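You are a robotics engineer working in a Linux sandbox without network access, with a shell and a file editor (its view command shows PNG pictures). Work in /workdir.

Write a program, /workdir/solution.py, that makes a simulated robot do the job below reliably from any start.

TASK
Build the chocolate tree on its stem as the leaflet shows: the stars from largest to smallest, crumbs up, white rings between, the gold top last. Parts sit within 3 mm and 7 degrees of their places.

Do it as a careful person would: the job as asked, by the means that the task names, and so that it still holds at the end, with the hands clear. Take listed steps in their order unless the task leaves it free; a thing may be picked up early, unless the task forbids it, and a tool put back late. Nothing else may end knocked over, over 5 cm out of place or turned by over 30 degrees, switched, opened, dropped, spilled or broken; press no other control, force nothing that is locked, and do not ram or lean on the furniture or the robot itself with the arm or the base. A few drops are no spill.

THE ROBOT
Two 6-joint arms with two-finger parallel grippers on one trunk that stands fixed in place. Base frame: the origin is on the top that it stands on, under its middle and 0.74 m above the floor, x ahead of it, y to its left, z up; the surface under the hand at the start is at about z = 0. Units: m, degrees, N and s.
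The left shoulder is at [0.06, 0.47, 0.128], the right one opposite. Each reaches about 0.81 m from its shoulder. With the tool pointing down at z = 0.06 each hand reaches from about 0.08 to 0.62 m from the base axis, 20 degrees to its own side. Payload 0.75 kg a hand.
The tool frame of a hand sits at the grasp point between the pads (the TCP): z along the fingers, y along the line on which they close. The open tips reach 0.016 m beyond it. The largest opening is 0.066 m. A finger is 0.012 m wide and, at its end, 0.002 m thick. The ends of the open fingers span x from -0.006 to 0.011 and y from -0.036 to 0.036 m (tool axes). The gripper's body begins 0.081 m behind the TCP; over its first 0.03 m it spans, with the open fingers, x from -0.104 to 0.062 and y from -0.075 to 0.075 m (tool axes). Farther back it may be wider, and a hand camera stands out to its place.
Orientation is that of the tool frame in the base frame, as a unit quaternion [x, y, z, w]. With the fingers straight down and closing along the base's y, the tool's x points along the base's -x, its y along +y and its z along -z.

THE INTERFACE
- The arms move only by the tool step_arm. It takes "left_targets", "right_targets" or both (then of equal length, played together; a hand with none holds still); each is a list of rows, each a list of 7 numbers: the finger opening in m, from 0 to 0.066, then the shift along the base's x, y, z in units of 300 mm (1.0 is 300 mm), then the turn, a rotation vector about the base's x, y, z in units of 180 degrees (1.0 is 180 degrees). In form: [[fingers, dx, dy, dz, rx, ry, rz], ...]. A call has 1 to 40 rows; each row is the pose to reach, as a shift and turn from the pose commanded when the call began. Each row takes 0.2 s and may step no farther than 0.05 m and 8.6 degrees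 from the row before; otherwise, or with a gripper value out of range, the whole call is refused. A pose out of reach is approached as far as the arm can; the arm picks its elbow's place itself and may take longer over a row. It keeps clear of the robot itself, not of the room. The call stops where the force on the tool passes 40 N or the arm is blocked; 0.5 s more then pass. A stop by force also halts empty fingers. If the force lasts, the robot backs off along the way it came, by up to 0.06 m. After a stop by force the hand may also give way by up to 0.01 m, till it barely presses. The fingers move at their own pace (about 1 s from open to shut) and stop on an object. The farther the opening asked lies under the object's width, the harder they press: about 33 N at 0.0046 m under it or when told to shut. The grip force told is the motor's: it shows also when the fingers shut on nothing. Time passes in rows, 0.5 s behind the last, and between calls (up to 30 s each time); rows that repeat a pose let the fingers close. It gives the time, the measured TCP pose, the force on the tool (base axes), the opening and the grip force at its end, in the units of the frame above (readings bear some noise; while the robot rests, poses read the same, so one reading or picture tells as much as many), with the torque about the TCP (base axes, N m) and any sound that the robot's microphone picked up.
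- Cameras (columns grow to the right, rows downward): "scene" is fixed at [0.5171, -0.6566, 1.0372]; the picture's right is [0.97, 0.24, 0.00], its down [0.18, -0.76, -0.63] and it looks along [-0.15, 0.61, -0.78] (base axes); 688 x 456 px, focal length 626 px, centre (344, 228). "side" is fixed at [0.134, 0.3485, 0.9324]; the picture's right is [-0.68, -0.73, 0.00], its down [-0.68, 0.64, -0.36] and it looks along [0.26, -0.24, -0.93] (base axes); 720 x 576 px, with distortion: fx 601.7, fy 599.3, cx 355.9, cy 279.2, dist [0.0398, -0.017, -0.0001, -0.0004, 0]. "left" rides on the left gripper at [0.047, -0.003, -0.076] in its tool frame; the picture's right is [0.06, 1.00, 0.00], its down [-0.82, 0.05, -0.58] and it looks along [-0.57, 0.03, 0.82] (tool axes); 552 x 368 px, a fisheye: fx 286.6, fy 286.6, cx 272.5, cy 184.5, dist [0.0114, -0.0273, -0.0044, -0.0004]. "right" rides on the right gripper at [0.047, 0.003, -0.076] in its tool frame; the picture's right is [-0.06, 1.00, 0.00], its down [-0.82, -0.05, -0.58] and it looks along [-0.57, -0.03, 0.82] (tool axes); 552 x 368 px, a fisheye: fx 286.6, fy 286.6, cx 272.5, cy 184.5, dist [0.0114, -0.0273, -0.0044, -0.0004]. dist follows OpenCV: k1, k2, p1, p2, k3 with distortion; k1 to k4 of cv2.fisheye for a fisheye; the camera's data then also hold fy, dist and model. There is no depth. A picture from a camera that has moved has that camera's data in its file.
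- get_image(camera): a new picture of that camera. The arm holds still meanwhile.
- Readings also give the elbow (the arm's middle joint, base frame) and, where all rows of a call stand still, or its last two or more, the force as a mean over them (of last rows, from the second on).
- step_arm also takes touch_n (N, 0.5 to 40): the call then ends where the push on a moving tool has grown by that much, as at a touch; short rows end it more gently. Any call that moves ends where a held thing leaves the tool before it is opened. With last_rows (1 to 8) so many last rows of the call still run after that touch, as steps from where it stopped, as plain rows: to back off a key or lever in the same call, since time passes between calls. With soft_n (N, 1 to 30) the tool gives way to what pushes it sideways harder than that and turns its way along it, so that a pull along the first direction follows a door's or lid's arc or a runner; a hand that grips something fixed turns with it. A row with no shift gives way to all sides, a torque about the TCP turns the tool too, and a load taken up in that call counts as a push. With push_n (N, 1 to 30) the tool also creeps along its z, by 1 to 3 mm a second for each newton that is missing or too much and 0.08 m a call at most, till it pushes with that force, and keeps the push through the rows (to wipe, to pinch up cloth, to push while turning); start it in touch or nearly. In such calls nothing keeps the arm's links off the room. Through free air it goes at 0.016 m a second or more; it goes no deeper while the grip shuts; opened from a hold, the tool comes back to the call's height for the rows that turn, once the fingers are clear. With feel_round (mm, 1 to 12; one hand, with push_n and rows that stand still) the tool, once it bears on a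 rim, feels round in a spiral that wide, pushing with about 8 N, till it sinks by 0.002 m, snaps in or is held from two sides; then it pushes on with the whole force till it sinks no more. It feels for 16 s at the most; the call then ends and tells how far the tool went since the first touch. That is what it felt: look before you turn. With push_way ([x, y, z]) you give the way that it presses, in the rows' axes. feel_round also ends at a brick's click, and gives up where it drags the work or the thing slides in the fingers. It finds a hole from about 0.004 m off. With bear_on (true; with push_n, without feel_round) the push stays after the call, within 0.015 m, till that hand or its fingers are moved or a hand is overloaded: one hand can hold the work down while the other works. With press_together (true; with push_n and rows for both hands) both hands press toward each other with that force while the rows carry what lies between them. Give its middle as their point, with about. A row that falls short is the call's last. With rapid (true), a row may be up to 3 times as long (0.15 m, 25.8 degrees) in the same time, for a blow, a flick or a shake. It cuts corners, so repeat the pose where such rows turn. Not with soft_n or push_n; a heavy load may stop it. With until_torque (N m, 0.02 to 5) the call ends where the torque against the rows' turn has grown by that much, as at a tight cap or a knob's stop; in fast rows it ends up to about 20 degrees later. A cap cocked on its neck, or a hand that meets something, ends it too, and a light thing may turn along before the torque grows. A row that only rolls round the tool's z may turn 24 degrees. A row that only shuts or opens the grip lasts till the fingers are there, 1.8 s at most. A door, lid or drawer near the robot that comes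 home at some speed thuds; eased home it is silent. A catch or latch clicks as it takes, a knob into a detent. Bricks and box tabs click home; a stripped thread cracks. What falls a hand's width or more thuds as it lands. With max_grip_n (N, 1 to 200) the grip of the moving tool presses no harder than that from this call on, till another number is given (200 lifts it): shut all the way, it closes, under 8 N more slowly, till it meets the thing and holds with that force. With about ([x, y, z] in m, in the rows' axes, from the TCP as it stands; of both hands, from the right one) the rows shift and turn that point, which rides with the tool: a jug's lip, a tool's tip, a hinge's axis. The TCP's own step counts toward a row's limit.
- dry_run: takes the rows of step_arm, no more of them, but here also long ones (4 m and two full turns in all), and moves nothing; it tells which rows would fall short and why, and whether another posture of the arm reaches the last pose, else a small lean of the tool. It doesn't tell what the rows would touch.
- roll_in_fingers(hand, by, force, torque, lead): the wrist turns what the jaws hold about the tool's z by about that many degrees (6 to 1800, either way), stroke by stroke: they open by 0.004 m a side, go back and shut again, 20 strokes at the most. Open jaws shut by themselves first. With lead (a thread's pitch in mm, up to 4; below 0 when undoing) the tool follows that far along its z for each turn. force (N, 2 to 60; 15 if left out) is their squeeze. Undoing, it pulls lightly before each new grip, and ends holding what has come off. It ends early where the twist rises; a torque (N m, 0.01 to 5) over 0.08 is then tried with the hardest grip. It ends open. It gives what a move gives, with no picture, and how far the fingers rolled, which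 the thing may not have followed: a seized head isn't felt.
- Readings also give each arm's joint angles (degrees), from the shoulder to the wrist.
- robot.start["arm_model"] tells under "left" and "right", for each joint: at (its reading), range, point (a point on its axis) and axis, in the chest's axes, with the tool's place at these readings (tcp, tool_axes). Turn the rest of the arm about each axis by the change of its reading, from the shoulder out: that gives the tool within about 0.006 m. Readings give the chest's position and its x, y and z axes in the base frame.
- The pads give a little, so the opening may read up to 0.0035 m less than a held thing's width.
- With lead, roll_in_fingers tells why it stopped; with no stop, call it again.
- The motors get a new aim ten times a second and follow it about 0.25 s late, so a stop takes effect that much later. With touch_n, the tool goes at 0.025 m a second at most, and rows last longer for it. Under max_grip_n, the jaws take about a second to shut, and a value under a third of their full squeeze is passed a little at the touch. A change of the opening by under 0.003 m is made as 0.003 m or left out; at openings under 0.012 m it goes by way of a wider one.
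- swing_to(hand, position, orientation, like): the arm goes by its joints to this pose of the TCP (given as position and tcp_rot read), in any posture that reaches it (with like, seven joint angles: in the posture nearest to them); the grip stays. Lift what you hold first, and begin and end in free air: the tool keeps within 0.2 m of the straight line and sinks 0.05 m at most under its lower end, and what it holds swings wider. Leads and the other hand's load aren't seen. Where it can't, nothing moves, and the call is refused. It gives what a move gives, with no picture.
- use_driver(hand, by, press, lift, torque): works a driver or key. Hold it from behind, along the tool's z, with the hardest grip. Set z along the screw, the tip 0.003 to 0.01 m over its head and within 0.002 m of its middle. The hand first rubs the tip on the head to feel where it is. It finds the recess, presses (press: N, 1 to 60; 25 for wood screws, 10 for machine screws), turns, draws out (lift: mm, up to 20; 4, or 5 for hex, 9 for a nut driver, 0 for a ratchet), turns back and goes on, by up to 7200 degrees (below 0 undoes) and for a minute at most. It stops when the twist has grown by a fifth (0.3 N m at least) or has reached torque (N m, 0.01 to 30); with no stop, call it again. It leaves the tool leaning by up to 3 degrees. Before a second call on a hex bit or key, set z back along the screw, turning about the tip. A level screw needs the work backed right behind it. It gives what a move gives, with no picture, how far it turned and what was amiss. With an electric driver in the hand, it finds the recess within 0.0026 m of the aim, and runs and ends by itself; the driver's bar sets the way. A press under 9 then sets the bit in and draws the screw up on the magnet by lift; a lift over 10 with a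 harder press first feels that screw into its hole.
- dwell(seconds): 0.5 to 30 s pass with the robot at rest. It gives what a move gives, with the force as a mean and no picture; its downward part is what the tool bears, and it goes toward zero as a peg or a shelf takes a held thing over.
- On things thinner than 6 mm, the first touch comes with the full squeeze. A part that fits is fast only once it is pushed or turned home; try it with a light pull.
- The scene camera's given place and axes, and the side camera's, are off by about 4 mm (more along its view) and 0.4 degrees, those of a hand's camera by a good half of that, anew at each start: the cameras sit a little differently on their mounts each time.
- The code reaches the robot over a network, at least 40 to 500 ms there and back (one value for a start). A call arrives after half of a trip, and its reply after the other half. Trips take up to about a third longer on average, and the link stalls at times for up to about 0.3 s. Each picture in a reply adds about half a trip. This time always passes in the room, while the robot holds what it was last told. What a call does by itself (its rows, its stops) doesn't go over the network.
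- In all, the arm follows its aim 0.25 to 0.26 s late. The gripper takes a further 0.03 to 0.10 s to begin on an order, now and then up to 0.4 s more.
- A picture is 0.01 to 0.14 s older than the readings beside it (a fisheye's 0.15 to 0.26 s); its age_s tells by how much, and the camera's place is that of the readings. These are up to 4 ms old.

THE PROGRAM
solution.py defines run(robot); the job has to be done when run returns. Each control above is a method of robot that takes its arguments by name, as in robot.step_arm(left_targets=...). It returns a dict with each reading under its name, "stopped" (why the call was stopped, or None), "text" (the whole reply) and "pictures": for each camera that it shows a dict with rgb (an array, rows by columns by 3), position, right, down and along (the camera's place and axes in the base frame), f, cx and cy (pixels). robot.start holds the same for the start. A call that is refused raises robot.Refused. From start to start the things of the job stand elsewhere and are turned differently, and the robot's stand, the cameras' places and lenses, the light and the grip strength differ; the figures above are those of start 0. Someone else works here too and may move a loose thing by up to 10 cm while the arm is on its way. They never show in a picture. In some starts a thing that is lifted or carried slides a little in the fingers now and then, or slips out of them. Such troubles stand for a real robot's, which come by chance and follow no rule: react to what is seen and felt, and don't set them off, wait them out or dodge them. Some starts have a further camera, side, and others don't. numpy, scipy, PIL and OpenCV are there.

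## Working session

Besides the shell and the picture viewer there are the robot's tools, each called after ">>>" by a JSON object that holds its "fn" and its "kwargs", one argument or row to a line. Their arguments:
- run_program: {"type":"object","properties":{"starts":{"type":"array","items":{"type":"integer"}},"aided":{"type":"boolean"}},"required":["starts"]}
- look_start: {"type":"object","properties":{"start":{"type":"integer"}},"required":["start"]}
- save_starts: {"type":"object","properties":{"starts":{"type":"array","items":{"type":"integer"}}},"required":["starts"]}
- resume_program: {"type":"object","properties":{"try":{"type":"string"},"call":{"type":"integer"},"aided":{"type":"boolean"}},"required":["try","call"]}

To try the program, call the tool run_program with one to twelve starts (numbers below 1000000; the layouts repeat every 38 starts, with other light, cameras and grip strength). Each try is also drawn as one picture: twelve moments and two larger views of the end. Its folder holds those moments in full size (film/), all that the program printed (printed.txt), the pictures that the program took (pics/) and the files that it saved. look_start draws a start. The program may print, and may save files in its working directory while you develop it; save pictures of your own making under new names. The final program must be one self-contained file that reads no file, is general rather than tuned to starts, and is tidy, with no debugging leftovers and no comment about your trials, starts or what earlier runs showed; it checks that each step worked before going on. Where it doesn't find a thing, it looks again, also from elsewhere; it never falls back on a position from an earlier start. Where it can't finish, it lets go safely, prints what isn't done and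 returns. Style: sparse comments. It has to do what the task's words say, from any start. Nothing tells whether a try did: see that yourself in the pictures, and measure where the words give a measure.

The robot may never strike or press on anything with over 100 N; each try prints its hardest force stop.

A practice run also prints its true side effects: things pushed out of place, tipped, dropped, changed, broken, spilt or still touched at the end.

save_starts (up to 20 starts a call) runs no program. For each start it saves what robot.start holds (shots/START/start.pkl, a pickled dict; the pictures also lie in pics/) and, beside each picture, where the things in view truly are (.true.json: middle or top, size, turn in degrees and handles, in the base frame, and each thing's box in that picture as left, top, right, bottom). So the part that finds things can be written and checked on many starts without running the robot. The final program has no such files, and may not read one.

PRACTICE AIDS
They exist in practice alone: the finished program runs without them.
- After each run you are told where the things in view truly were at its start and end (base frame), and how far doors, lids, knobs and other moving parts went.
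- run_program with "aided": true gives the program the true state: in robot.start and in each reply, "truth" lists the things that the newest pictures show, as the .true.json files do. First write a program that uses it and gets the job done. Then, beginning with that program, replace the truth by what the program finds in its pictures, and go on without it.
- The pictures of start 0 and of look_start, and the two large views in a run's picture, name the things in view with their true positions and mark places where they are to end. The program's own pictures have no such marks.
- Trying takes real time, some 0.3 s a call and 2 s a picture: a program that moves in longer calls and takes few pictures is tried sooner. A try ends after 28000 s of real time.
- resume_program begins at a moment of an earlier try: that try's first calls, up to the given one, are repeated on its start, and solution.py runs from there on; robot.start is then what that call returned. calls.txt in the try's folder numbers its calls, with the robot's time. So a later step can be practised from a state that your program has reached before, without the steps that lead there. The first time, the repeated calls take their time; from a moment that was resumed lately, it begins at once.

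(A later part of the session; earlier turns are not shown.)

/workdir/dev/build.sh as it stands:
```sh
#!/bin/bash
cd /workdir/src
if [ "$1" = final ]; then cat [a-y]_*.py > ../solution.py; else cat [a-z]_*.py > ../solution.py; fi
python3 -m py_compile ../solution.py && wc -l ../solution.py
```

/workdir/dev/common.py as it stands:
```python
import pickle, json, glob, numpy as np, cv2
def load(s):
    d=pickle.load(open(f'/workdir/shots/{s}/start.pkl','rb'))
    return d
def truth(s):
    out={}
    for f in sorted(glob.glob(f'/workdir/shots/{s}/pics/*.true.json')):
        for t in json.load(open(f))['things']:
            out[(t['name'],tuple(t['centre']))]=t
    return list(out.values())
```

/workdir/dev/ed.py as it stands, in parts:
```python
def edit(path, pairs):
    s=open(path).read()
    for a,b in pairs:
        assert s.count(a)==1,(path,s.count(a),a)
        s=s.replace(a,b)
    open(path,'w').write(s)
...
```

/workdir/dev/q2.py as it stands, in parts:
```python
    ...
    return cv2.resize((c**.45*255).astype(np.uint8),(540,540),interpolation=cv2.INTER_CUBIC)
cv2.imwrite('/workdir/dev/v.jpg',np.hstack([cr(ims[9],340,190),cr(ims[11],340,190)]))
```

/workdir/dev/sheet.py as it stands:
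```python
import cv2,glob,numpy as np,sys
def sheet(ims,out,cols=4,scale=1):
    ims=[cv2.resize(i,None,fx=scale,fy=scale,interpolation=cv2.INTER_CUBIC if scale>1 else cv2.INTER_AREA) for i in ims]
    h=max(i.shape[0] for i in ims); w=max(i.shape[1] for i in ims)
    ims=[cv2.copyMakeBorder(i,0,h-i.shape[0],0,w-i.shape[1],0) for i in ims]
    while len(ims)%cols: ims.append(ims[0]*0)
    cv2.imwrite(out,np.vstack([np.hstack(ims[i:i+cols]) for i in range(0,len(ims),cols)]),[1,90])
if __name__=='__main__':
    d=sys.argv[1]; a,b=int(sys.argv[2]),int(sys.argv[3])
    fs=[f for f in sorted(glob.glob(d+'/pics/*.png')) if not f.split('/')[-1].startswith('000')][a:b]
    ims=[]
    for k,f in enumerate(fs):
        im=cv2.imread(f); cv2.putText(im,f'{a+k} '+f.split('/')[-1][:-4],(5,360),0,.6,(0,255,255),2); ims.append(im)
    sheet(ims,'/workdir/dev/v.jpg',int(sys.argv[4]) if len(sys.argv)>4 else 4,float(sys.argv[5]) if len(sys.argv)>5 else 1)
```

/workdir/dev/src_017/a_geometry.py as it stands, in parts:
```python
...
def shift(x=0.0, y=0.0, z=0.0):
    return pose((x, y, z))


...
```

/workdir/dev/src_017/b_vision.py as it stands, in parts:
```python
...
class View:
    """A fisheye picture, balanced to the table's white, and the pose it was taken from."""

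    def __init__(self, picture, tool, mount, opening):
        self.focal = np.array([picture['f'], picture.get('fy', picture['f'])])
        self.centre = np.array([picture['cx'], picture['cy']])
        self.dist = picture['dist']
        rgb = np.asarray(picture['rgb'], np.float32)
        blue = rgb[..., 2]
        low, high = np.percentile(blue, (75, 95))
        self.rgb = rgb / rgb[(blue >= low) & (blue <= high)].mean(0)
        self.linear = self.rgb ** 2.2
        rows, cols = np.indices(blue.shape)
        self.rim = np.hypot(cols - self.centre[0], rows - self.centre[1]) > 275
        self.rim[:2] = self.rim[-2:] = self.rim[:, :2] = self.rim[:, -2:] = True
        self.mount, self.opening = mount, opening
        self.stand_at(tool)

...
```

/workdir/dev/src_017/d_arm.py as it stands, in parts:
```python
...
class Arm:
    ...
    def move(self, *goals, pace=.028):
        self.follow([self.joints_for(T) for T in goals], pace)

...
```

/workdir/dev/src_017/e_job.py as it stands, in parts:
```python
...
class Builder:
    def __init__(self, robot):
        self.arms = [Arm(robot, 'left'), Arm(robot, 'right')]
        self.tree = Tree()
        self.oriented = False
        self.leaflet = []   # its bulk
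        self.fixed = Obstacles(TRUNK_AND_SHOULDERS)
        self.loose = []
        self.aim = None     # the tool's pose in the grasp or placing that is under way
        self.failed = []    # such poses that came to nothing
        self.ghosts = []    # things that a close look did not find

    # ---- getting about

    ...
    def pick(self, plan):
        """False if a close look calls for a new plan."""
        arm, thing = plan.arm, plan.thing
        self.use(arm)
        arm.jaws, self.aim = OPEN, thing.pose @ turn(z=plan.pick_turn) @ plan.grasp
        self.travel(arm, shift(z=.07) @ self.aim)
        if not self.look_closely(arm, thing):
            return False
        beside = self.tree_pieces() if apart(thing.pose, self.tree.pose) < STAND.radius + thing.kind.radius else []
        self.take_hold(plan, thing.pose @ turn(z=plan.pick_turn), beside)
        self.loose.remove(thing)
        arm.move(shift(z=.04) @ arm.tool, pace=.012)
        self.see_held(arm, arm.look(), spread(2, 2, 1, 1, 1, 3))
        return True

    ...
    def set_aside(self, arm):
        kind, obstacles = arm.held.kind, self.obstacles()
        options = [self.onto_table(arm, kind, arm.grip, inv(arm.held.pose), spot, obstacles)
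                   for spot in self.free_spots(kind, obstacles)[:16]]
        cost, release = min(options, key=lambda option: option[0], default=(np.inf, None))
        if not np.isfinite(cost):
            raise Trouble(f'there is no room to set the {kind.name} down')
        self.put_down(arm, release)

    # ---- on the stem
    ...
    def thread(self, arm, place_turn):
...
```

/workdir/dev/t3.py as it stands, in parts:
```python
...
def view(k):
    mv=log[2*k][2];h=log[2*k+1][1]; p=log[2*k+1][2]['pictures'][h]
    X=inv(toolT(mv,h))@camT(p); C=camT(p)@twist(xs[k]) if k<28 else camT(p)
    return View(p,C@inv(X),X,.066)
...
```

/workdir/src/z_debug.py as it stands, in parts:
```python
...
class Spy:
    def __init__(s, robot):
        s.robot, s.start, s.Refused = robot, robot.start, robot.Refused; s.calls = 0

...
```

```bash
cd /workdir; cat src/c_find.py src/d_arm.py
```

```text
    def true_mount(self):
        """The camera's pose in the tool frame, told by where the fingertips show."""
        self.blocked = self.rim.astype(np.uint8)
        tool, whole = self.tool, moved(self.tool, fingers(self.opening))
        for reach in (14, 5):
            tool = self.fit(fingers(self.opening, .45), tool, spread(3, 3, 3, .2, .2, .2), reach, whole).pose
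            whole = moved(tool, fingers(self.opening))
        self.stand_at(self.tool)
        return inv(tool) @ self.tool @ self.mount


# ---------------------------------------------------------------- finding things

@dataclass(eq=False)
class Thing:
    kind: Kind
    pose: np.ndarray
    score: float = 1.0

    def pieces(self):
        return moved(self.pose, self.kind.pieces)


class Overhead:
    """A view redrawn as a map of the table."""
    CELL = .002

    def __init__(self, view, middle, half):
        self.view = view
        ticks = np.arange(-half, half, self.CELL)
        x, y = np.meshgrid(middle[0] + ticks, middle[1] + ticks)
        self.points = np.dstack([x, y, np.full_like(x, .008)])
        pixels = np.float32(view.project(self.points))
        rays = self.points - view.eye
        self.valid = (view.at(view.blocked, pixels) == 0) & (norm(rays[..., :2], axis=2) < -1.5 * rays[..., 2])
        self.valid = np.float32(cv2.erode(np.uint8(self.valid), np.ones((3, 3))))
        r, g, b = cv2.split(cv2.remap(cv2.GaussianBlur(view.rgb, (0, 0), .6), pixels, None, cv2.INTER_LINEAR) + .02)
        self.light = np.log(r)
        self.red = (r > 1.9 * g) & (r > .3) & (self.valid > 0)
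        self.gold = (g > 1.7 * b) & (r > .3) & (r > g) & (r < 1.8 * g) & (self.valid > 0)
        self.cream = np.clip(np.log((r + g) / 2 / b), -.1, .3) * (r < 1.3 * g)

    def disc(self, radius, size):
        n = int(size / self.CELL)
        return np.float32(np.hypot(*np.mgrid[-n:n + 1, -n:n + 1]) * self.CELL <= radius)

    def likeness(self, image, shapes, window):
        """For each shape, its correlation with the image at each place, and the contrast it finds there."""
        def total(values, mask):
            return cv2.filter2D(values * self.valid, -1, mask, borderType=cv2.BORDER_CONSTANT)

        count = np.maximum(total(np.float32(1), window), 1)
        mean = total(image, window) / count
        scatter = np.sqrt(np.maximum(total(image ** 2, window) / count - mean ** 2, 1e-5))
        seen = count > .7 * window.sum()
        for shape in shapes:
            share = np.clip(total(np.float32(1), shape) / count, .05, .95)
            step = seen * (total(image, shape) / count - mean * share) / (share * (1 - share))
            yield step * np.sqrt(share * (1 - share)) / scatter, step

    def peaks(self, score, least):
        rows, cols = np.nonzero((score == cv2.dilate(score, np.ones((13, 13)))) & (score > least))
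        return sorted(zip(rows, cols), key=lambda cell: -score[cell])[:8]

    def blobs(self, mask, bridge, least, most):
        mask = cv2.morphologyEx(np.uint8(mask), cv2.MORPH_OPEN, np.ones((2, 2)))
        count, labels = cv2.connectedComponents(cv2.dilate(mask, np.uint8(self.disc(bridge / 2, bridge / 2))))
        found = (self.points[labels * mask == k][:, :2] for k in range(1, count))
        return [points for points in found if least < len(points) * self.CELL ** 2 < most]

    def star_guesses(self, kind):
        window = self.disc(kind.radius + .005, kind.radius + .005)
        yaws, shapes = np.arange(0, 60, 7.5) * DEG, []
        for yaw in yaws:
            shapes.append(np.zeros_like(window))
            for _, corners in moved(turn(z=yaw), kind.pieces):
                View.paint(shapes[-1], corners[:6, :2] * .95 / self.CELL + len(window) // 2, 1)
        scores = np.array([np.where(step > .25, like, 0) for like, step in self.likeness(-self.light, shapes, window)])
        return [[flat(*self.points[cell][:2], yaws[scores[:, cell[0], cell[1]].argmax()])]
                for cell in self.peaks(scores.max(0), .62)]

    def ring_guesses(self):
        hole, body, window = (self.disc(radius, .021) for radius in (.005, .014, .021))
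        (like, step), = self.likeness(self.cream, [body - hole], window - hole)
        (_, depth), = self.likeness(-self.light, [hole], self.disc(.011, .021))
        score = np.where((step > .04) & (cv2.dilate(depth, np.ones((3, 3))) > .1), like, 0)
        return [[flat(*self.points[cell][:2], 0)] for cell in self.peaks(score, .5)]

    def fallen_ring_guesses(self):
        (like, step), = self.likeness(self.cream, [self.disc(.011, .026)], self.disc(.026, .026))
        return [[flat(*self.raised(self.points[cell][None, :2], .014), yaw * DEG) for yaw in range(0, 180, 30)]
                for cell in self.peaks(np.where(step > .04, like, 0), .5)]

    def raised(self, blob, height):
        """Where a blob's middle is if it lies at this height."""
        eye = self.view.eye
        return eye[:2] + (blob.mean(0) - eye[:2]) * (eye[2] - height) / (eye[2] - .008)

    def top_guesses(self, kind):
        return [[flat(*self.raised(blob, kind.height / 2), yaw) for yaw in np.arange(0, kind.period - DEG, 30 * DEG)]
                for blob in self.blobs(self.gold, .008, .0003, .004)]

    def leaflet_guesses(self):
        square = LEAFLET.pieces[0][1].mean(0)
        return [[flat(*self.raised(blob, square[2]), yaw * DEG) @ shift(*-square[:2]) for yaw in (-15, 0, 15)]
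                for blob in self.blobs(self.red, .012, .0006, .008)]

    def stand_guesses(self):
        boxes = [cv2.minAreaRect(np.float32(blob)) for blob in self.blobs(self.red, .024, .002, .025)]
        return [[flat(*middle, angle * DEG)] for middle, sides, angle in boxes if .09 < min(sides) and max(sides) < .18]

    def guesses(self, kind):
        """For each place where the kind seems to be, some poses to begin a fit with."""
        if kind in STARS:
            return self.star_guesses(kind)
        if kind.name == TOP.name:
            return self.top_guesses(kind)
        if kind.name == RING.name:
            return self.fallen_ring_guesses() if kind.fallen else self.ring_guesses()
        return self.stand_guesses() if kind is STAND else self.leaflet_guesses()


def shows_crumbs(view, kind, T):
    """Whether a star has green specks on its arms; a view too poor to tell counts as yes."""
    along, across = np.meshgrid(np.arange(.012, kind.radius - .005, .0007), np.arange(-.005, .005, .0007))
    arm = np.c_[along.ravel(), across.ravel(), np.full(along.size, kind.height)]
    pixels = view.project(np.vstack([apply(T @ turn(z=k * 60 * DEG), arm) for k in range(6)]))
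    clear = view.at(view.blocked, pixels) == 0
    if clear.mean() < .6 or norm(T[:3, 3] - view.eye) > .24:
        return True
    green = view.at(cv2.GaussianBlur(view.rgb, (0, 0), .9), pixels[clear]) @ (-.5, 1, -.5)
    return np.percentile(green, 98) - np.median(green) > .04


def shows_hole(view, T):
    hole, face = (view.at(view.rgb[..., 0], view.project(apply(T, lathe([(radius, RING.height)], 12))))
                  for radius in (.003, .0095))
    return np.median(hole) < .75 * np.median(face)


def fit_part(view, kind, guesses, others):
    """The part, as it lies, that best fits one of the guessed poses; or None."""
    place, yaw = guesses[0][:3, 3], 12 if kind.period else .01
    scale = view.focal[0] / norm(place - view.eye)
    reach, enough = 3 + .005 * scale, max(15, kind.radius * scale * (kind in STARS))
    others = [piece for piece in others if norm(piece[1].mean(0) - place) < .11 + kind.radius]
    fits = [view.fit(kind.pieces, guess, spread(6, 6, 3, .4, .4, yaw), reach, others) for guess in guesses]
    fit = max(fits, key=lambda other: other.score)
    if kind in STARS and .3 < fit.score < .8:
        aslant = view.fit(kind.pieces, fit.pose, spread(6, 6, 8, 12, 12, yaw), reach, others)
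        if aslant.score > fit.score + .2 and lean_of(aslant.pose) < 35 * DEG:
            fit = aslant
    if fit.score <= .6 or fit.points < enough or not -.015 < fit.pose[2, 3] < .03:
        return None
    if kind is RING and not shows_hole(view, fit.pose):
        return None
    if kind in STARS and not shows_crumbs(view, kind, fit.pose):
        return Thing(FALLEN[kind][0], fit.pose, fit.score)
    return Thing(kind, fit.pose, fit.score - .04 * kind.fallen)


def find_parts(view, kinds, middle, half, others, expected=None):
    """The loose parts of these kinds, fallen or not, that the view shows in a square about the middle."""
    overhead = Overhead(view, middle, half)
    found = []
    for kind in kinds + [lying for kind in kinds if kind not in STARS for lying in FALLEN[kind]]:
        places = overhead.guesses(kind)
        if expected and (expected.kind is kind or kind in STARS and expected.kind.name == kind.name):
            places.append([expected.pose])
        found += filter(None, (fit_part(view, kind, guesses, others) for guesses in places))
    found.sort(key=lambda thing: (thing.kind in FALLEN[RING], -thing.score))
    return [thing for k, thing in enumerate(found) if all(apart(thing.pose, other.pose) > .02 for other in found[:k])]


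def find_leaflet(views):
    fits = []
    for view in views:
        for guesses in Overhead(view, view.eye, .45).guesses(LEAFLET):
            fits += [view.fit(LEAFLET.pieces, guess, spread(20, 20, 2, .4, .4, 12), 14) for guess in guesses]
    fits = [fit for fit in fits if fit.score > .65 and fit.points > 40]
    return max(fits, key=lambda fit: fit.points * (fit.score - .5)).pose if fits else None


class Tree:
    """The stem on its plate with the parts that are on it. Its x axis runs from right to left."""

    def __init__(self):
        self.pose = None
        self.stack = []     # things, posed in the tree's frame

    def height(self):
        return DOME_TOP + sum(thing.kind.height for thing in self.stack)

    def seat(self):
        return flat(0, 0, ORDER[len(self.stack)][1] * DEG, self.height())

    def askew(self, limit):
        """The parts that are turned out of their places by more than the limit, each with its error."""
        errors = [(part, wrap(yaw_of(part.pose) - angle * DEG, kind.period))
                  for part, (kind, angle) in zip(self.stack, ORDER) if kind.period]
        return [(part, error) for part, error in errors if abs(error) > limit]

    def pieces(self, around=None, stack=None):
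        """Its shape; a part around the stem, posed in the tree's frame, hides a stretch of that."""
        stack = self.stack if stack is None else stack
        pieces = STAND.pieces + [piece for part in stack for piece in part.pieces()]
        top = max((part.pose[2, 3] + part.kind.height for part in stack), default=DOME_TOP)
        if around is None:
            return pieces + stem(top)
        low = around.pose[2, 3]
        return pieces + stem(top, min(low, STEM_TIP)) + stem(low + around.kind.height)

    def find(self, view, others=()):
        """Its pose wherever the view shows it, or None."""
        former = 90 * DEG if self.pose is None else yaw_of(self.pose)
        fits = []
        for guess, in Overhead(view, view.eye, .45).guesses(STAND):
            fit = Fit(flat(*guess[:2, 3], former + wrap(yaw_of(guess) - former, STAND.period)), 0, 0)
            for reach in (20, 8):
                fit = view.fit(self.pieces(), fit.pose, spread(20, 20, 20, 4, 4, 8), reach, others)
            if fit.score > .7 and fit.points > 100 and lean_of(fit.pose) < 10 * DEG and abs(fit.pose[2, 3]) < .05:
                fits.append(fit)
        return max(fits, key=lambda fit: fit.score).pose if fits else None


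# ---------------------------------------------------------------- the arms

JOINTS = [0, 1, 3, 4, 5, 6]
PLAY = np.array([1.0, 3.0, 1.6, 1.6, 1.6, 1.6]) * DEG
CRUISE = .200   # height of the hand's underside on the way from place to place


class Trouble(Exception):
    """A step did not go as it should."""


def hand(position, heading, tilt):
    """The tool's pose with its fingertips at this position; the camera looks along the heading."""
    return shift(*position) @ turn(z=heading) @ turn(y=np.pi - tilt) @ shift(*-FINGERTIP)


def grasp_of(grip, tilt):
    """The tool's pose in the part's frame."""
    return hand(grip.pinch, 0, tilt * DEG)


def gripper_points(opening):
    """Points on the fingers and on the gripper's body, in the tool frame."""
    def grid(xs, ys, zs):
        return np.array(np.meshgrid(xs, ys, zs)).reshape(3, -1).T

    points = [grid(np.linspace(-.025, .025, 3), np.linspace(-.075, .075, 11), [-.081, -.11]),
              grid(np.linspace(-.104, -.06, 4), np.linspace(-.03, .03, 5), [-.10, -.14]),
              grid([.04, .062], [-.018, 0, .018], [-.07, -.10]),
              grid([-.04, 0, .04], [-.04, 0, .04], [-.14, -.18, -.22])]
    for t in (0, .07, .15, .25, .4, .55, .7, .87):
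        sides = opening / 2 + np.array([0, .003 + .026 * t])
        points.append(grid([-.0011 - .0275 * t, .0085 + .016 * t], [*sides, *-sides], [.017 - .077 * t]))
    return np.vstack(points)


class Arm:
    """One arm with its camera. Its poses are true ones: the readings with the joints' offsets allowed for."""

    def __init__(self, robot, name):
        self.robot, self.name = robot, name
        model, chest = robot.start['arm_model'][name], np.array(robot.start['chest position'])
        self.axes, self.pivots = np.array(model['axis'])[JOINTS], np.array(model['point'])[JOINTS] + chest
        self.zero, self.limits = np.radians(model['at'])[JOINTS], np.radians(model['range'])[JOINTS]
        self.tool_at_zero = framed(model['tcp'] + chest, model['tool_axes'])
        self.side = np.sign(self.pivots[0, 1])
        self.heading = -50 * DEG * self.side
        self.offsets = np.zeros(6)
        self.jaws = OPEN
        self.held = None    # a thing, posed in the tool frame
        self.grip = None
        self.take(robot.start)
        picture = robot.start['pictures'][name]
        camera = framed(picture['position'], [picture[key] for key in ('right', 'down', 'along')])
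        self.mount = inv(self.reading) @ camera

    def take(self, reply):
        rotation = Rotation.from_quat(reply[self.name + '_tcp_rot']).as_matrix()
        self.reading = pose(reply[self.name + '_position'], rotation)
        self.opening = reply[self.name + '_gripper_width']
        self.joints = np.radians(reply[self.name + '_joint angles'])[JOINTS]
        self.joints = self.solve(self.reading, self.joints)

    @property
    def tool(self):
        return self.chain(self.joints + self.offsets)[0]

    def chain(self, joints):
        """The tool's pose and its Jacobian."""
        T, axes, pivots = np.eye(4), [], []
        for axis, pivot, angle in zip(self.axes, self.pivots, joints - self.zero):
            axes.append(T[:3, :3] @ axis)
            pivots.append(apply(T, pivot))
            link = turn(*axis * angle)
            link[:3, 3] = pivot - link[:3, :3] @ pivot
            T = T @ link
        T = T @ self.tool_at_zero
        return T, np.c_[np.cross(axes, T[:3, 3] - pivots), axes].T

    def bearing(self, T):
        return np.arctan2(*(T[:3, 3] - self.pivots[0])[1::-1])

    def solve(self, T, joints=None):
        """Joint angles that bring the tool as near to T as they can."""
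        if joints is None:
            swing = self.bearing(T) - self.bearing(self.tool_at_zero)
            roll = self.heading_of(T) - self.heading_of(self.tool_at_zero) - swing
            joints = self.zero + (swing * self.axes[0, 2], 0, 0, 0, 0, roll * self.axes[5, 2])
        for _ in range(25):
            reached, jacobian = self.chain(joints)
            step = np.linalg.solve(jacobian.T @ jacobian + 1e-5 * np.eye(6), jacobian.T @ gap(reached, T))
            joints = np.clip(joints + step / max(1, abs(step).max() / .4), *self.limits.T)
            if abs(step).max() < 1e-4:
                break
        return joints

    def heading_of(self, T):
        return self.bearing(T) + wrap(yaw_of(T) - self.bearing(T))

    def wrist(self, T):
        return apply(T @ inv(self.tool_at_zero), self.pivots[4])

    def forearm(self, T):
        upper_arm = self.chain(np.r_[self.solve(T)[:2], self.zero[2:]])[0] @ inv(self.tool_at_zero)
        return np.linspace(apply(upper_arm, self.pivots[2]), self.wrist(T), 12)

    def outline(self):
        """Points on the hand and on what it holds, in the tool frame."""
        return np.vstack([gripper_points(OPEN), *([corners_of(self.held.pieces())] if self.held else [])])

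    def strain(self, T):
        """How awkward the pose is for this arm; infinite if it is out of reach."""
        joints = self.solve(T)
        room = np.minimum(joints - self.offsets - self.limits[:, 0], self.limits[:, 1] - joints + self.offsets)
        if norm(gap(self.chain(joints)[0], T)) > .002 or room.min() < 4 * DEG or joints[2] < 28 * DEG:
            return np.inf
        _, _, elbow, _, pitch, roll = joints / DEG
        return (roll / 90) ** 2 + (max(0, 55 - elbow) / 12) ** 2 + (max(0, 35 - pitch) / 10) ** 2

    def way(self, a, b, pace):
        """Poses from a to b, easing in and out; the wrist turns the way that keeps it in range."""
        start, swing = self.heading_of(a), self.heading_of(b) - self.heading_of(a)
        unswung = turn(z=-start) @ a
        lean = rotvec(turn(z=-start - swing) @ b @ inv(unswung))
        count = int(max(norm(b[:3, 3] - a[:3, 3]) / pace, (abs(swing) + norm(lean)) / (5 * DEG))) + 2
        return [pose(a[:3, 3] + t * (b - a)[:3, 3], (turn(z=start + t * swing) @ turn(*t * lean) @ unswung)[:3, :3])
                for t in .5 - .5 * np.cos(np.pi * np.arange(1, count + 1) / count)]

    def play_rows(self, rows):
        try:
            reply = self.robot.step_arm(**{self.name + '_targets': np.array(rows, float).tolist()})
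        except self.robot.Refused as refusal:
            raise Trouble(f'the {self.name} arm refused a move: {refusal}')
        self.take(reply)
        if reply['stopped']:
            raise Trouble(f'the {self.name} arm stopped: {reply["stopped"]}')

    def follow(self, waypoints, pace):
        """Goes through the given joint readings, in straight lines."""
        path = [self.reading]
        for joints in waypoints:
            path += self.way(path[-1], self.chain(joints)[0], pace)
        path.append(path[-1])
        for k in range(0, len(path) - 1, 30):
            self.play_rows([[self.jaws, *gap(path[k], T) / np.repeat((.3, np.pi), 3)] for T in path[k + 1:k + 31]])

    def joints_for(self, T):
        return self.solve(self.within_reach(T)) - self.offsets

    def move(self, *goals, pace=.028):
        self.follow([self.joints_for(T) for T in goals], pace)

    def settle(self, T, tries=1):
        """Comes to T with every joint turning as it does on the way down, so that its play is taken up."""
        joints = self.joints_for(T)
        down = np.linalg.solve(self.chain(joints)[1], (0, 0, -.010, 0, 0, 0))
        down[:3] = abs(down[:3])
        run_up = np.where(down > -.03 * DEG, 1, -1) * np.clip(abs(down), PLAY, 6 * DEG)
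        for _ in range(tries):
            self.follow([joints - run_up, joints], .008)
            off = gap(self.tool, T)
            if norm(off[:2]) < .001 and abs(off[2]) < .0025:
                break

    def sink(self, point, goal, within):
        """Lowers a point that rides with the tool to the goal in short steps. False if something holds it up."""
        owed = 0.0
        for _ in range(12):
            before = apply(self.tool, point)
            step = goal - before
            if step[2] > -within or owed > (.005 if step[2] > -.003 else .014):
                break
            step[2] = max(-.015, step[2] * (.8 if step[2] < -.003 else 1))
            self.move(shift(*step) @ self.tool, pace=.006)
            owed += apply(self.tool, point)[2] - before[2] - step[2]
        arrived = apply(self.tool, point)[2] < goal[2] + within + .002
        if owed > .012:
            self.move(shift(z=owed - .006) @ self.tool, pace=.006)
        return arrived

    def within_reach(self, T):
        """T, drawn in toward the shoulder if the arm would be near straight."""
        wrist = self.wrist(T) - self.pivots[1]
        longest = .975 * (norm(self.pivots[2] - self.pivots[1]) + norm(self.pivots[4] - self.pivots[2]))
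        most = np.sqrt(max(longest ** 2 - wrist[2] ** 2, 0))
        return shift(*wrist[:2] * min(0, most / norm(wrist[:2]) - 1)) @ T

    def lifted(self, T, height):
        """The pose above T with the hand and its load at least this high."""
        rise = height - apply(T, self.outline())[:, 2].min()
        return self.within_reach(shift(z=rise) @ T) if rise > 0 else T

    def set_jaws(self, opening):
        self.jaws = opening
        self.play_rows([[opening, 0, 0, 0, 0, 0, 0]] * 2)

    def holds(self):
        return self.held is not None and .6 * self.grip.width < self.opening < self.grip.width + .008

    def let_go(self, opening=None):
        self.held = None
        self.set_jaws(opening or min(OPEN, self.grip.opening + .002))

    def look(self):
        picture = self.robot.get_image(camera=self.name)['pictures'][self.name]
        view = View(picture, self.tool, self.mount, self.opening)
        view.joints = self.joints
        return view

    def load(self, view):
        return moved(view.tool, self.held.pieces()) if self.held else []

    def watching(self, point, heading, tilt, height):
        """The pose, with the fingertips at this height, that shows the point clear of the fingers."""
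        T = hand((0, 0, height), heading, tilt * DEG)
        eye, ray = (T @ self.mount)[:3, 3], T[:3, :3] @ (-.34, 0, .94)
        return shift(*(point - eye - ray * (point[2] - eye[2]) / ray[2])) @ T


def calibrate(sightings):
    """Finds the joints' offsets from sightings (arm, view, the tree's pose in it).

    Returns the tree's pose and whether all sightings agree on it.
    """
    arms = list(dict.fromkeys(arm for arm, _, _ in sightings))
    seen = [(arms.index(arm), view.joints, inv(view.tool) @ T) for arm, view, T in sightings]

    def misses(x):
        offsets = x[3:].reshape(-1, 6)
        gaps = [gap(arms[k].chain(joints + offsets[k])[0], flat(*x[:3]) @ inv(T)) for k, joints, T in seen]
        return np.r_[(gaps / spread(2, 2, 2, .4, .4, .5)).ravel(), (offsets / DEG / (2, 2, 2, 5, 5, 5)).ravel()]

    first = np.median([(*T[:2, 3], yaw_of(T)) for _, _, T in sightings], axis=0)
    x = least_squares(misses, np.r_[first, np.zeros(6 * len(arms))], loss='soft_l1', x_scale=.01).x
    x = least_squares(misses, x, loss='cauchy', f_scale=2, x_scale=.01).x
    for arm, offsets in zip(arms, x[3:].reshape(-1, 6)):
        arm.offsets = offsets
    return flat(*x[:3]), abs(misses(x)[:6 * len(seen)]).max() < 6
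```

```bash
cd /workdir; cat src/z_debug.py; cat dev/ed.py dev/chk.py
```

```text
# ================= development only
import pickle, time, traceback
np.set_printoptions(suppress=True, linewidth=220, precision=1)
KK = np.array([1e3] * 3 + [1 / DEG] * 3)
LOG = open('log.txt', 'w'); STATE = {'n': 0, 't': 0, 'fits': [], 'views': [], 'depth': 0, 'truth': {}}


def log(*a):
    print('%5.0f' % STATE['t'], *a, file=LOG, flush=True)


def p6(T):
    return np.r_[T[:3, 3], rotvec(T @ turn(z=-yaw_of(T)))[:2], yaw_of(T)] * KK


def hook(cls, name, before=None, after=None):
    f = getattr(cls, name)

    def g(self, *a, **k):
        if before: before(self, *a, **k)
        r = f(self, *a, **k)
        if after: after(self, r, *a, **k)
        return r
    setattr(cls, name, g)


class Spy:
    def __init__(s, robot):
        s.robot, s.start, s.Refused = robot, robot.start, robot.Refused; s.calls = 0

    def __getattr__(s, name):
        def call(**k):
            r = getattr(s.robot, name)(**k); s.calls += 1
            STATE['t'] = r.get('time_s', STATE['t']); STATE['last'] = r; STATE['calls'] = s.calls
            if r.get('stopped'): log('STOPPED call', s.calls, r['stopped'])
            if name == 'step_arm':
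                h = 'left' if 'left_targets' in k else 'right'; STATE['force'] = np.array(r[h + '_force'])
                for line in r['text'].split('\n'):
                    if 'sound' in line.lower() or 'heard' in line.lower(): log('SOUND', line[:200])
            if name == 'get_image':
                STATE['n'] += 1; STATE['pic'] = {a: b for a, b in r['pictures'][k['camera']].items() if a != 'rgb'}
            for t in r.get('truth', []):
                if 'centre' not in t: continue
                known = STATE['truth'].setdefault(t['name'], []); c = np.r_[np.array(t['centre']) * 1e3, t.get('tilt', 0) / 2]
                b = STATE.get('b'); mine = b and any(a.held and norm(apply(a.tool @ a.held.pose, np.array([0, 0, a.held.kind.height / 2])) * 1e3 - c[:3]) < 25 for a in b.arms)
                if not mine and all(norm(c - o) > 2.5 for o in known):
                    if len(known) >= (4 if 'ring' in t['name'] else 1) or 'stem' in t['name']: log('TRUTH', t['name'], c[:3], t['yaw'], t.get('tilt'))
                    known.append(c)
            return r
        return call


def after_look(arm, view):
    view.n = STATE['n']; b = STATE['b']
    STATE['views'].append(dict(n=view.n, arm=arm.name, pic=STATE['pic'], tool=view.tool, mount=view.mount, opening=view.opening, joints=arm.joints,
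                               tree=b.tree.pose, stack=[(t.kind.name, t.pose) for t in b.tree.stack], call=STATE['calls'], truth=STATE['last'].get('truth'),
                               held=arm.held and (arm.held.kind.name, arm.held.pose)))


def after_fit(view, fit, pieces, guess, sigma, reach=8., others=()):
    import sys
    who = sys._getframe(2).f_code.co_name
    if who in ('find', 'true_mount', 'fit_part', '<listcomp>', 'find_leaflet', '<genexpr>') or not hasattr(view, 'n'): return
    STATE['fits'].append((view.n, who, moved(fit.pose, pieces), list(others), fit.score))
    log('   #%d %s c%d n%d s%.2f' % (view.n, who, pieces[0][0], fit.points, fit.score), gap(guess, fit.pose) * KK)


hook(Arm, 'look', after=after_look)
hook(View, 'fit', after=after_fit)
hook(Arm, 'settle', after=lambda s, r, T, *a: log('   settle', gap(T, s.tool) * KK) if a else None)
hook(Arm, 'set_jaws', before=lambda s, w, *a: STATE.update(T0=s.tool), after=lambda s, r, w, *a, **k: log('   grip', w, s.opening, STATE['last'][s.name + '_grip_force'], gap(STATE['T0'], s.tool) * KK))
hook(Builder, 'get_bearings', after=lambda s, r: log('bearings', [a.offsets / DEG for a in s.arms], 'tree', p6(s.tree.pose), 'leaflet', s.leaflet and s.leaflet[0][1][[0, 4], :2].ravel() * 1e3))
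hook(Builder, 'map_parts', after=lambda s, r, *a, **k: log('map', [(t.kind.name + '*' * bool(t.kind.fallen), np.round(p6(t.pose)[[0, 1, 2, 5]]).tolist()) for t in s.loose]))
hook(Builder, 'plan', after=lambda s, p, k: log('PLAN call', STATE['calls'], k.name, p.arm.name, p.grip.width, 'tilt %.0f cost %.1f' % (np.degrees(np.arctan2(p.grasp[0, 2], -p.grasp[2, 2])), p.cost), p6(p.thing.pose)[:2], p.release is not None and p6(p.release), 'FALLEN' * bool(p.thing.kind.fallen)))
hook(Builder, 'pick', after=lambda s, r, p: log(' held off nominal', p6(p.grasp @ p.arm.held.pose)) if r else log('REPLAN', p.thing.kind.fallen, p6(p.thing.pose)))
hook(Arm, 'sink', before=lambda s, *a: STATE.update(c0=STATE['calls']), after=lambda s, r, p, g, w: log('   sink', r, STATE['calls'] - STATE['c0'], (apply(s.tool, p) - g) * 1e3, 'F', STATE['force']))
hook(Builder, 'straighten', before=lambda s, part, e: log('STRAIGHTEN', part.kind.name, e / DEG))
hook(Builder, 'see_stack', after=lambda s, r, arm, parts: log(' STACK', r, [float(round(wrap(yaw_of(p.pose), 30 * DEG) / DEG, 1)) for p in parts if p.kind.period]))
hook(Builder, 'see_tree', after=lambda s, r, *a, **k: log('  part in tree', p6(r), 'F', STATE['force']))
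hook(Builder, 'inspect', after=lambda s, r, arm: log(' INSPECT', r, len(s.tree.stack), s.tree.stack and p6(s.tree.stack[-1].pose), 'tree', p6(s.tree.pose)))
hook(Trouble, '__init__', before=lambda s, *a: (log('TROUBLE call', STATE.get('calls'), *a), STATE.setdefault('troubles', []).append(a[0][:70])))
_calibrate = calibrate


def calibrate(seen):
    T, ok = _calibrate(seen)
    g = np.array([gap(arm.chain(v.joints + arm.offsets)[0], T @ inv(P) @ v.tool) * KK for arm, v, P in seen])
    log('calib', [a.name[0] for a, _, _ in seen].count('l'), len(seen), 'rms', np.sqrt((g ** 2).mean(0)), 'max', abs(g).max(0), ok)
    return T, ok


_run = run
hook(Builder, '__init__', after=lambda s, r, robot: STATE.update(b=s))


def run(robot):
    t0 = time.time()
    try:
        _run(Spy(robot))
    except Exception:
        log(traceback.format_exc()); print(traceback.format_exc()[-600:])
    log('real', time.time() - t0, 'cpu', time.process_time(), 'pics', STATE['n'], 'calls', STATE.get('calls'))
    b = STATE.get('b'); print('stack', len(b.tree.stack), 't', STATE['t'], 'troubles', STATE.get('troubles'))
    pickle.dump((STATE['views'], STATE['fits']), open('log.pkl', 'wb'))


# ---- harness: lay parts in their fallen poses, then let the program right them
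TEST = None


def truth_of(name):
    return [(np.round(np.array(t['centre']) * 1e3), t['yaw'], t.get('tilt')) for t in STATE['last'].get('truth', []) if t['name'].split()[0] == name.split()[0]]


def harness(b):
    b.get_bearings()
    order = list(ORDER)
    for kind in TEST:
        try:
            ORDER.sort(key=lambda item: item[0] is not kind)
            log('TEST', kind.name); b.tree.height = lambda: .09 if kind in (SMALL, SMALLEST, TOP) else .03
            thing = min((t for t in b.loose if t.kind is kind), key=lambda t: t.pose[0, 3])
            if kind in STARS:
                spoil = FALLEN[kind][0]
            else:
                g = kind.grips[0]
                spoil = fallen(kind, np.eye(4), kind.period, Grip((0, 0, .005) if kind is RING else g.pinch, g.width, g.opening, (-30,) if kind is RING else (-10,), last_tilt=57 if kind is RING else 50))
            thing.kind = spoil
            plan = b.plan(kind) if kind is not RING else cheapest(b.relay_plans(thing, kind))
            arm = plan.arm; b.use(arm); arm.jaws = OPEN
            b.travel(arm, shift(z=.07) @ thing.pose @ turn(z=plan.pick_turn) @ plan.grasp)
            b.look_closely(arm, thing); thing.kind = spoil
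            b.take_hold(plan, thing.pose @ turn(z=plan.pick_turn), [])
            b.loose.remove(thing); arm.move(shift(z=.04) @ arm.tool, pace=.012)
            b.put_down(arm, plan.release)
            b.survey()
            for attempt in range(5):
                things = [t for t in b.loose if t.kind.name == kind.name]
                thing = min(things, key=lambda t: apart(t.pose, plan.release))
                if thing.kind.fallen:
                    plan = cheapest(b.relay_plans(thing, kind)); log('TEST plan', plan.cost, plan.arm.name, p6(plan.release @ plan.grasp))
                    if b.pick(plan):
                        b.put_down(plan.arm, plan.release)
                else:
                    arm = plan.arm; b.use(arm); arm.jaws = OPEN
                    b.travel(arm, arm.within_reach(arm.watching(thing.pose[:3, 3], arm.bearing(thing.pose), 0, .09)))
                    b.look_closely(arm, thing); log('TEST seen', thing.kind.fallen, p6(thing.pose), truth_of(kind.name))
                    if not thing.kind.fallen:
                        break
        except Trouble:
            b.recover()
        except Exception:
            log(traceback.format_exc()); b.recover()
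        ORDER[:] = order


_build = Builder.build
Builder.build = lambda b: harness(b) if TEST else _build(b)
_put = Builder.put_down
hook(Arm, 'let_go', before=lambda s, *a: TEST and s.held and (s.look(), log('TEST release', p6(s.tool @ s.held.pose), 'mid', apply(s.tool @ s.held.pose, corners_of(s.held.kind.pieces).mean(0)) * 1e3, truth_of(s.held.kind.name))))


SKEW = 0
_thread = Builder.thread
Builder.thread = lambda b, arm, t: _thread(b, arm, t + SKEW * DEG * (-1) ** (len(b.tree.stack) // 2))

DROP = ()
MODES = {}
_travel = Builder.travel
_dropped = []


def travel(b, arm, T):
    import sys
    n = len(b.tree.stack)
    if arm.held and n in DROP and n not in _dropped and sys._getframe(1).f_code.co_name == 'thread':
        _dropped.append(n); rng = np.random.default_rng(int(abs(arm.tool[0, 3]) * 1e6)); u = rng.uniform(-.4, .12)
        start = arm.lifted(arm.tool, CRUISE); way = arm.way(start, arm.lifted(T, CRUISE), .02)
        arm.move(*([shift(z=.1 * -u / .4) @ arm.tool] if u < 0 else [start, way[int(u * (len(way) - 1))]]))
        log('TEST drop', arm.held.kind.name, round(u, 2), p6(arm.tool @ arm.held.pose))
        arm.play_rows([[OPEN, 0, 0, 0, 0, 0, 0]] * 2)
    _travel(b, arm, T)


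Builder.travel = travel
_run2 = run


def run(robot):
    from_start = round(robot.start['left_position'][0], 4)
    for x, code in MODES.items():
        if abs(x - from_start) < 2e-4: exec(code, globals()); log('MODE', code)
    _run2(robot)
def edit(path, pairs):
    s=open(path).read()
    for a,b in pairs:
        assert s.count(a)==1,(path,s.count(a),a)
        s=s.replace(a,b)
    open(path,'w').write(s)
def between(path,a,b,new):
    s=open(path).read(); i=s.index(a); j=s.index(b,i) if b else len(s)
    open(path,'w').write(s[:i]+new+s[j:])
def sub(path,a,b):
    s=open(path).read(); assert a in s,(path,a); open(path,'w').write(s.replace(a,b))
A,B,C,D,E,Z=['/workdir/src/'+n+'.py' for n in ('a_geometry','b_vision','c_find','d_arm','e_job','z_debug')]
from lib import *
import sys
for d in sorted(glob.glob(f'/workdir/runs/{sys.argv[1]}_start*')):
    views,_=pickle.load(open(d+'/log.pkl','rb')); last={}
    for v in views:
        for t in v['truth'] or []:
            if 'ring' not in t['name']: last[t['name']]=t
    st=last['chocolate tree stem']
    print(d[-11:],[(k.name[:8],round(wrap(t['yaw']-st['yaw']-dict(ORDER)[k],k.period/DEG)),t['tilt']) for n,t in last.items() if (k:=kind_of(n)) in STARS+(TOP,)])
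```

```bash
cd /workdir/dev; grep -n "View(" *.py | head -20; cat > /tmp/e.py <<'EOF'
import sys; sys.path.insert(0,'/workdir/dev')
from ed import *
edit(E,[("""        self.ghosts = []    # things that a close look did not find
""","""        self.ghosts = []    # things that a close look did not find
        self.tries = 0      # at the stem with the present hold
"""),
("""        self.loose.remove(thing)
        arm.move(shift(z=.04) @ arm.tool, pace=.012)
""","""        self.loose.remove(thing)
        self.tries = 0
        arm.move(shift(z=.04) @ arm.tool, pace=.012)
"""),
("""        if not np.isfinite(cost):
            return self.set_aside(arm)
        self.thread(arm, place_turn)
""","""        if self.tries >= 3 or not np.isfinite(cost):
            return self.set_aside(arm)
        self.tries += 1
        self.thread(arm, place_turn)
""")])
edit(B,[("""    def __init__(self, picture, tool, mount, opening):""","""    def __init__(self, picture, tool, mount, opening, joints):"""),
("""        self.mount, self.opening = mount, opening
""","""        self.mount, self.opening, self.joints = mount, opening, joints
""")])
edit(D,[("""        view = View(picture, self.tool, self.mount, self.opening)
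        view.joints = self.joints
        return view
""","""        return View(picture, self.tool, self.mount, self.opening, self.joints)
""")])
EOF
python3 /tmp/e.py; ./build.sh; cat lib.py
```

```text
lib.py:37:    view=View(pic,v['tool'],v['mount'],v['opening']); view.joints=v['joints']; return view
q3.py:6:    return View(pic,v['tool'],v['mount'],v['opening'])
t1.py:6:    v=View(p,toolT(mv,h),inv(toolT(mv,h))@camT(p),.066)
t2.py:7:    return View(p,C@inv(X),X,.066)
t3.py:7:    return View(p,C@inv(X),X,.066)
t4.py:7:        M[h]=View(d['pictures'][h],toolT(d,h),inv(toolT(d,h))@camT(d['pictures'][h]),.066).true_mount()
t4.py:10:        v=View(p,C@inv(M[h]),M[h],.066)
t8.py:5:    M=inv(toolT(d,h))@camT(d['pictures'][h]); v=View(p,D[s,k][4]@inv(M),M,.066)
1638 ../solution.py
import glob, pickle, json
exec(''.join(open(f).read() for f in sorted(glob.glob('/workdir/src/[a-y]_*.py'))))
from common import load, truth
from sheet import sheet
np.set_printoptions(suppress=True,linewidth=200,precision=2)
def toolT(r,h): return pose(r[h+'_position'],Rotation.from_quat(r[h+'_tcp_rot']).as_matrix())
def camT(p): return pose(p['position'],Rotation.from_matrix(np.column_stack([p['right'],p['down'],p['along']])).as_matrix())
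def kind_of(name):
    if 'stem' in name: return STAND
    if 'ring' in name: return RING
    if 'gold' in name: return TOP
    for k in STARS:
        if name.split()[0]==k.name.split()[0]: return k
def things(tr): return [(kind_of(t['name']),flat(*t['centre'][:2],t['yaw']*DEG)) for t in tr if kind_of(t['name'])]
def overlay(view,items,scale=2,crop=None,text=''):
    im=np.clip(view.rgb[:,:,::-1]*200,0,255).astype(np.uint8)
    im=cv2.resize(im,None,fx=scale,fy=scale,interpolation=cv2.INTER_CUBIC)
    for pieces,others in items:
        for q in view.expected_edges(pieces,list(others))[1]:
            cv2.circle(im,tuple(np.round(((q+.5)*scale-.5)*16).astype(int)),12,(0,255,0),-1,cv2.LINE_AA,4)
    if crop is not None:
        c,r=crop; c=np.round(c*scale).astype(int); r=int(r*scale); im=cv2.copyMakeBorder(im,r,r,r,r,0)[max(0,c[1]):c[1]+2*r,max(0,c[0]):c[0]+2*r].copy()
    cv2.putText(im,text,(4,im.shape[0]-6),0,.55,(0,255,255),1,cv2.LINE_AA)
    return im
KK=np.array([1e3]*3+[1/DEG]*3)
def finger_mount(view):
    """temporary"""
    return view.mount
from PIL import Image
def runlog(run):
    views,fits=pickle.load(open(f'/workdir/runs/{run}/log.pkl','rb'))
    files=sorted((f for f in glob.glob(f'/workdir/runs/{run}/pics/*.png') if not f.split('/')[-1].startswith('000_')),key=lambda f:int(f.split('/')[-1].split('_')[0]))
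    for v in views: v['file']=files[v['n']-1] if v['n']<=len(files) else None
    return {v['n']:v for v in views},fits
def getview(v):
    pic=dict(v['pic']); pic['rgb']=np.array(Image.open(v['file']).convert('RGB'))
    view=View(pic,v['tool'],v['mount'],v['opening']); view.joints=v['joints']; return view
```

```bash
cd /workdir/dev; sed -i "s/view=View(pic,v\['tool'\],v\['mount'\],v\['opening'\]); view.joints=v\['joints'\]; return view/return View(pic,v['tool'],v['mount'],v['opening'],v['joints'])/" lib.py; tail -2 lib.py; cp -r ../src src_018; python3 -c "
import sys; sys.path.insert(0,'/workdir'); import solution; print(solution.MODES)"; rm -f log.txt
```

```text
    pic=dict(v['pic']); pic['rgb']=np.array(Image.open(v['file']).convert('RGB'))
    return View(pic,v['tool'],v['mount'],v['opening'],v['joints'])
{}
```

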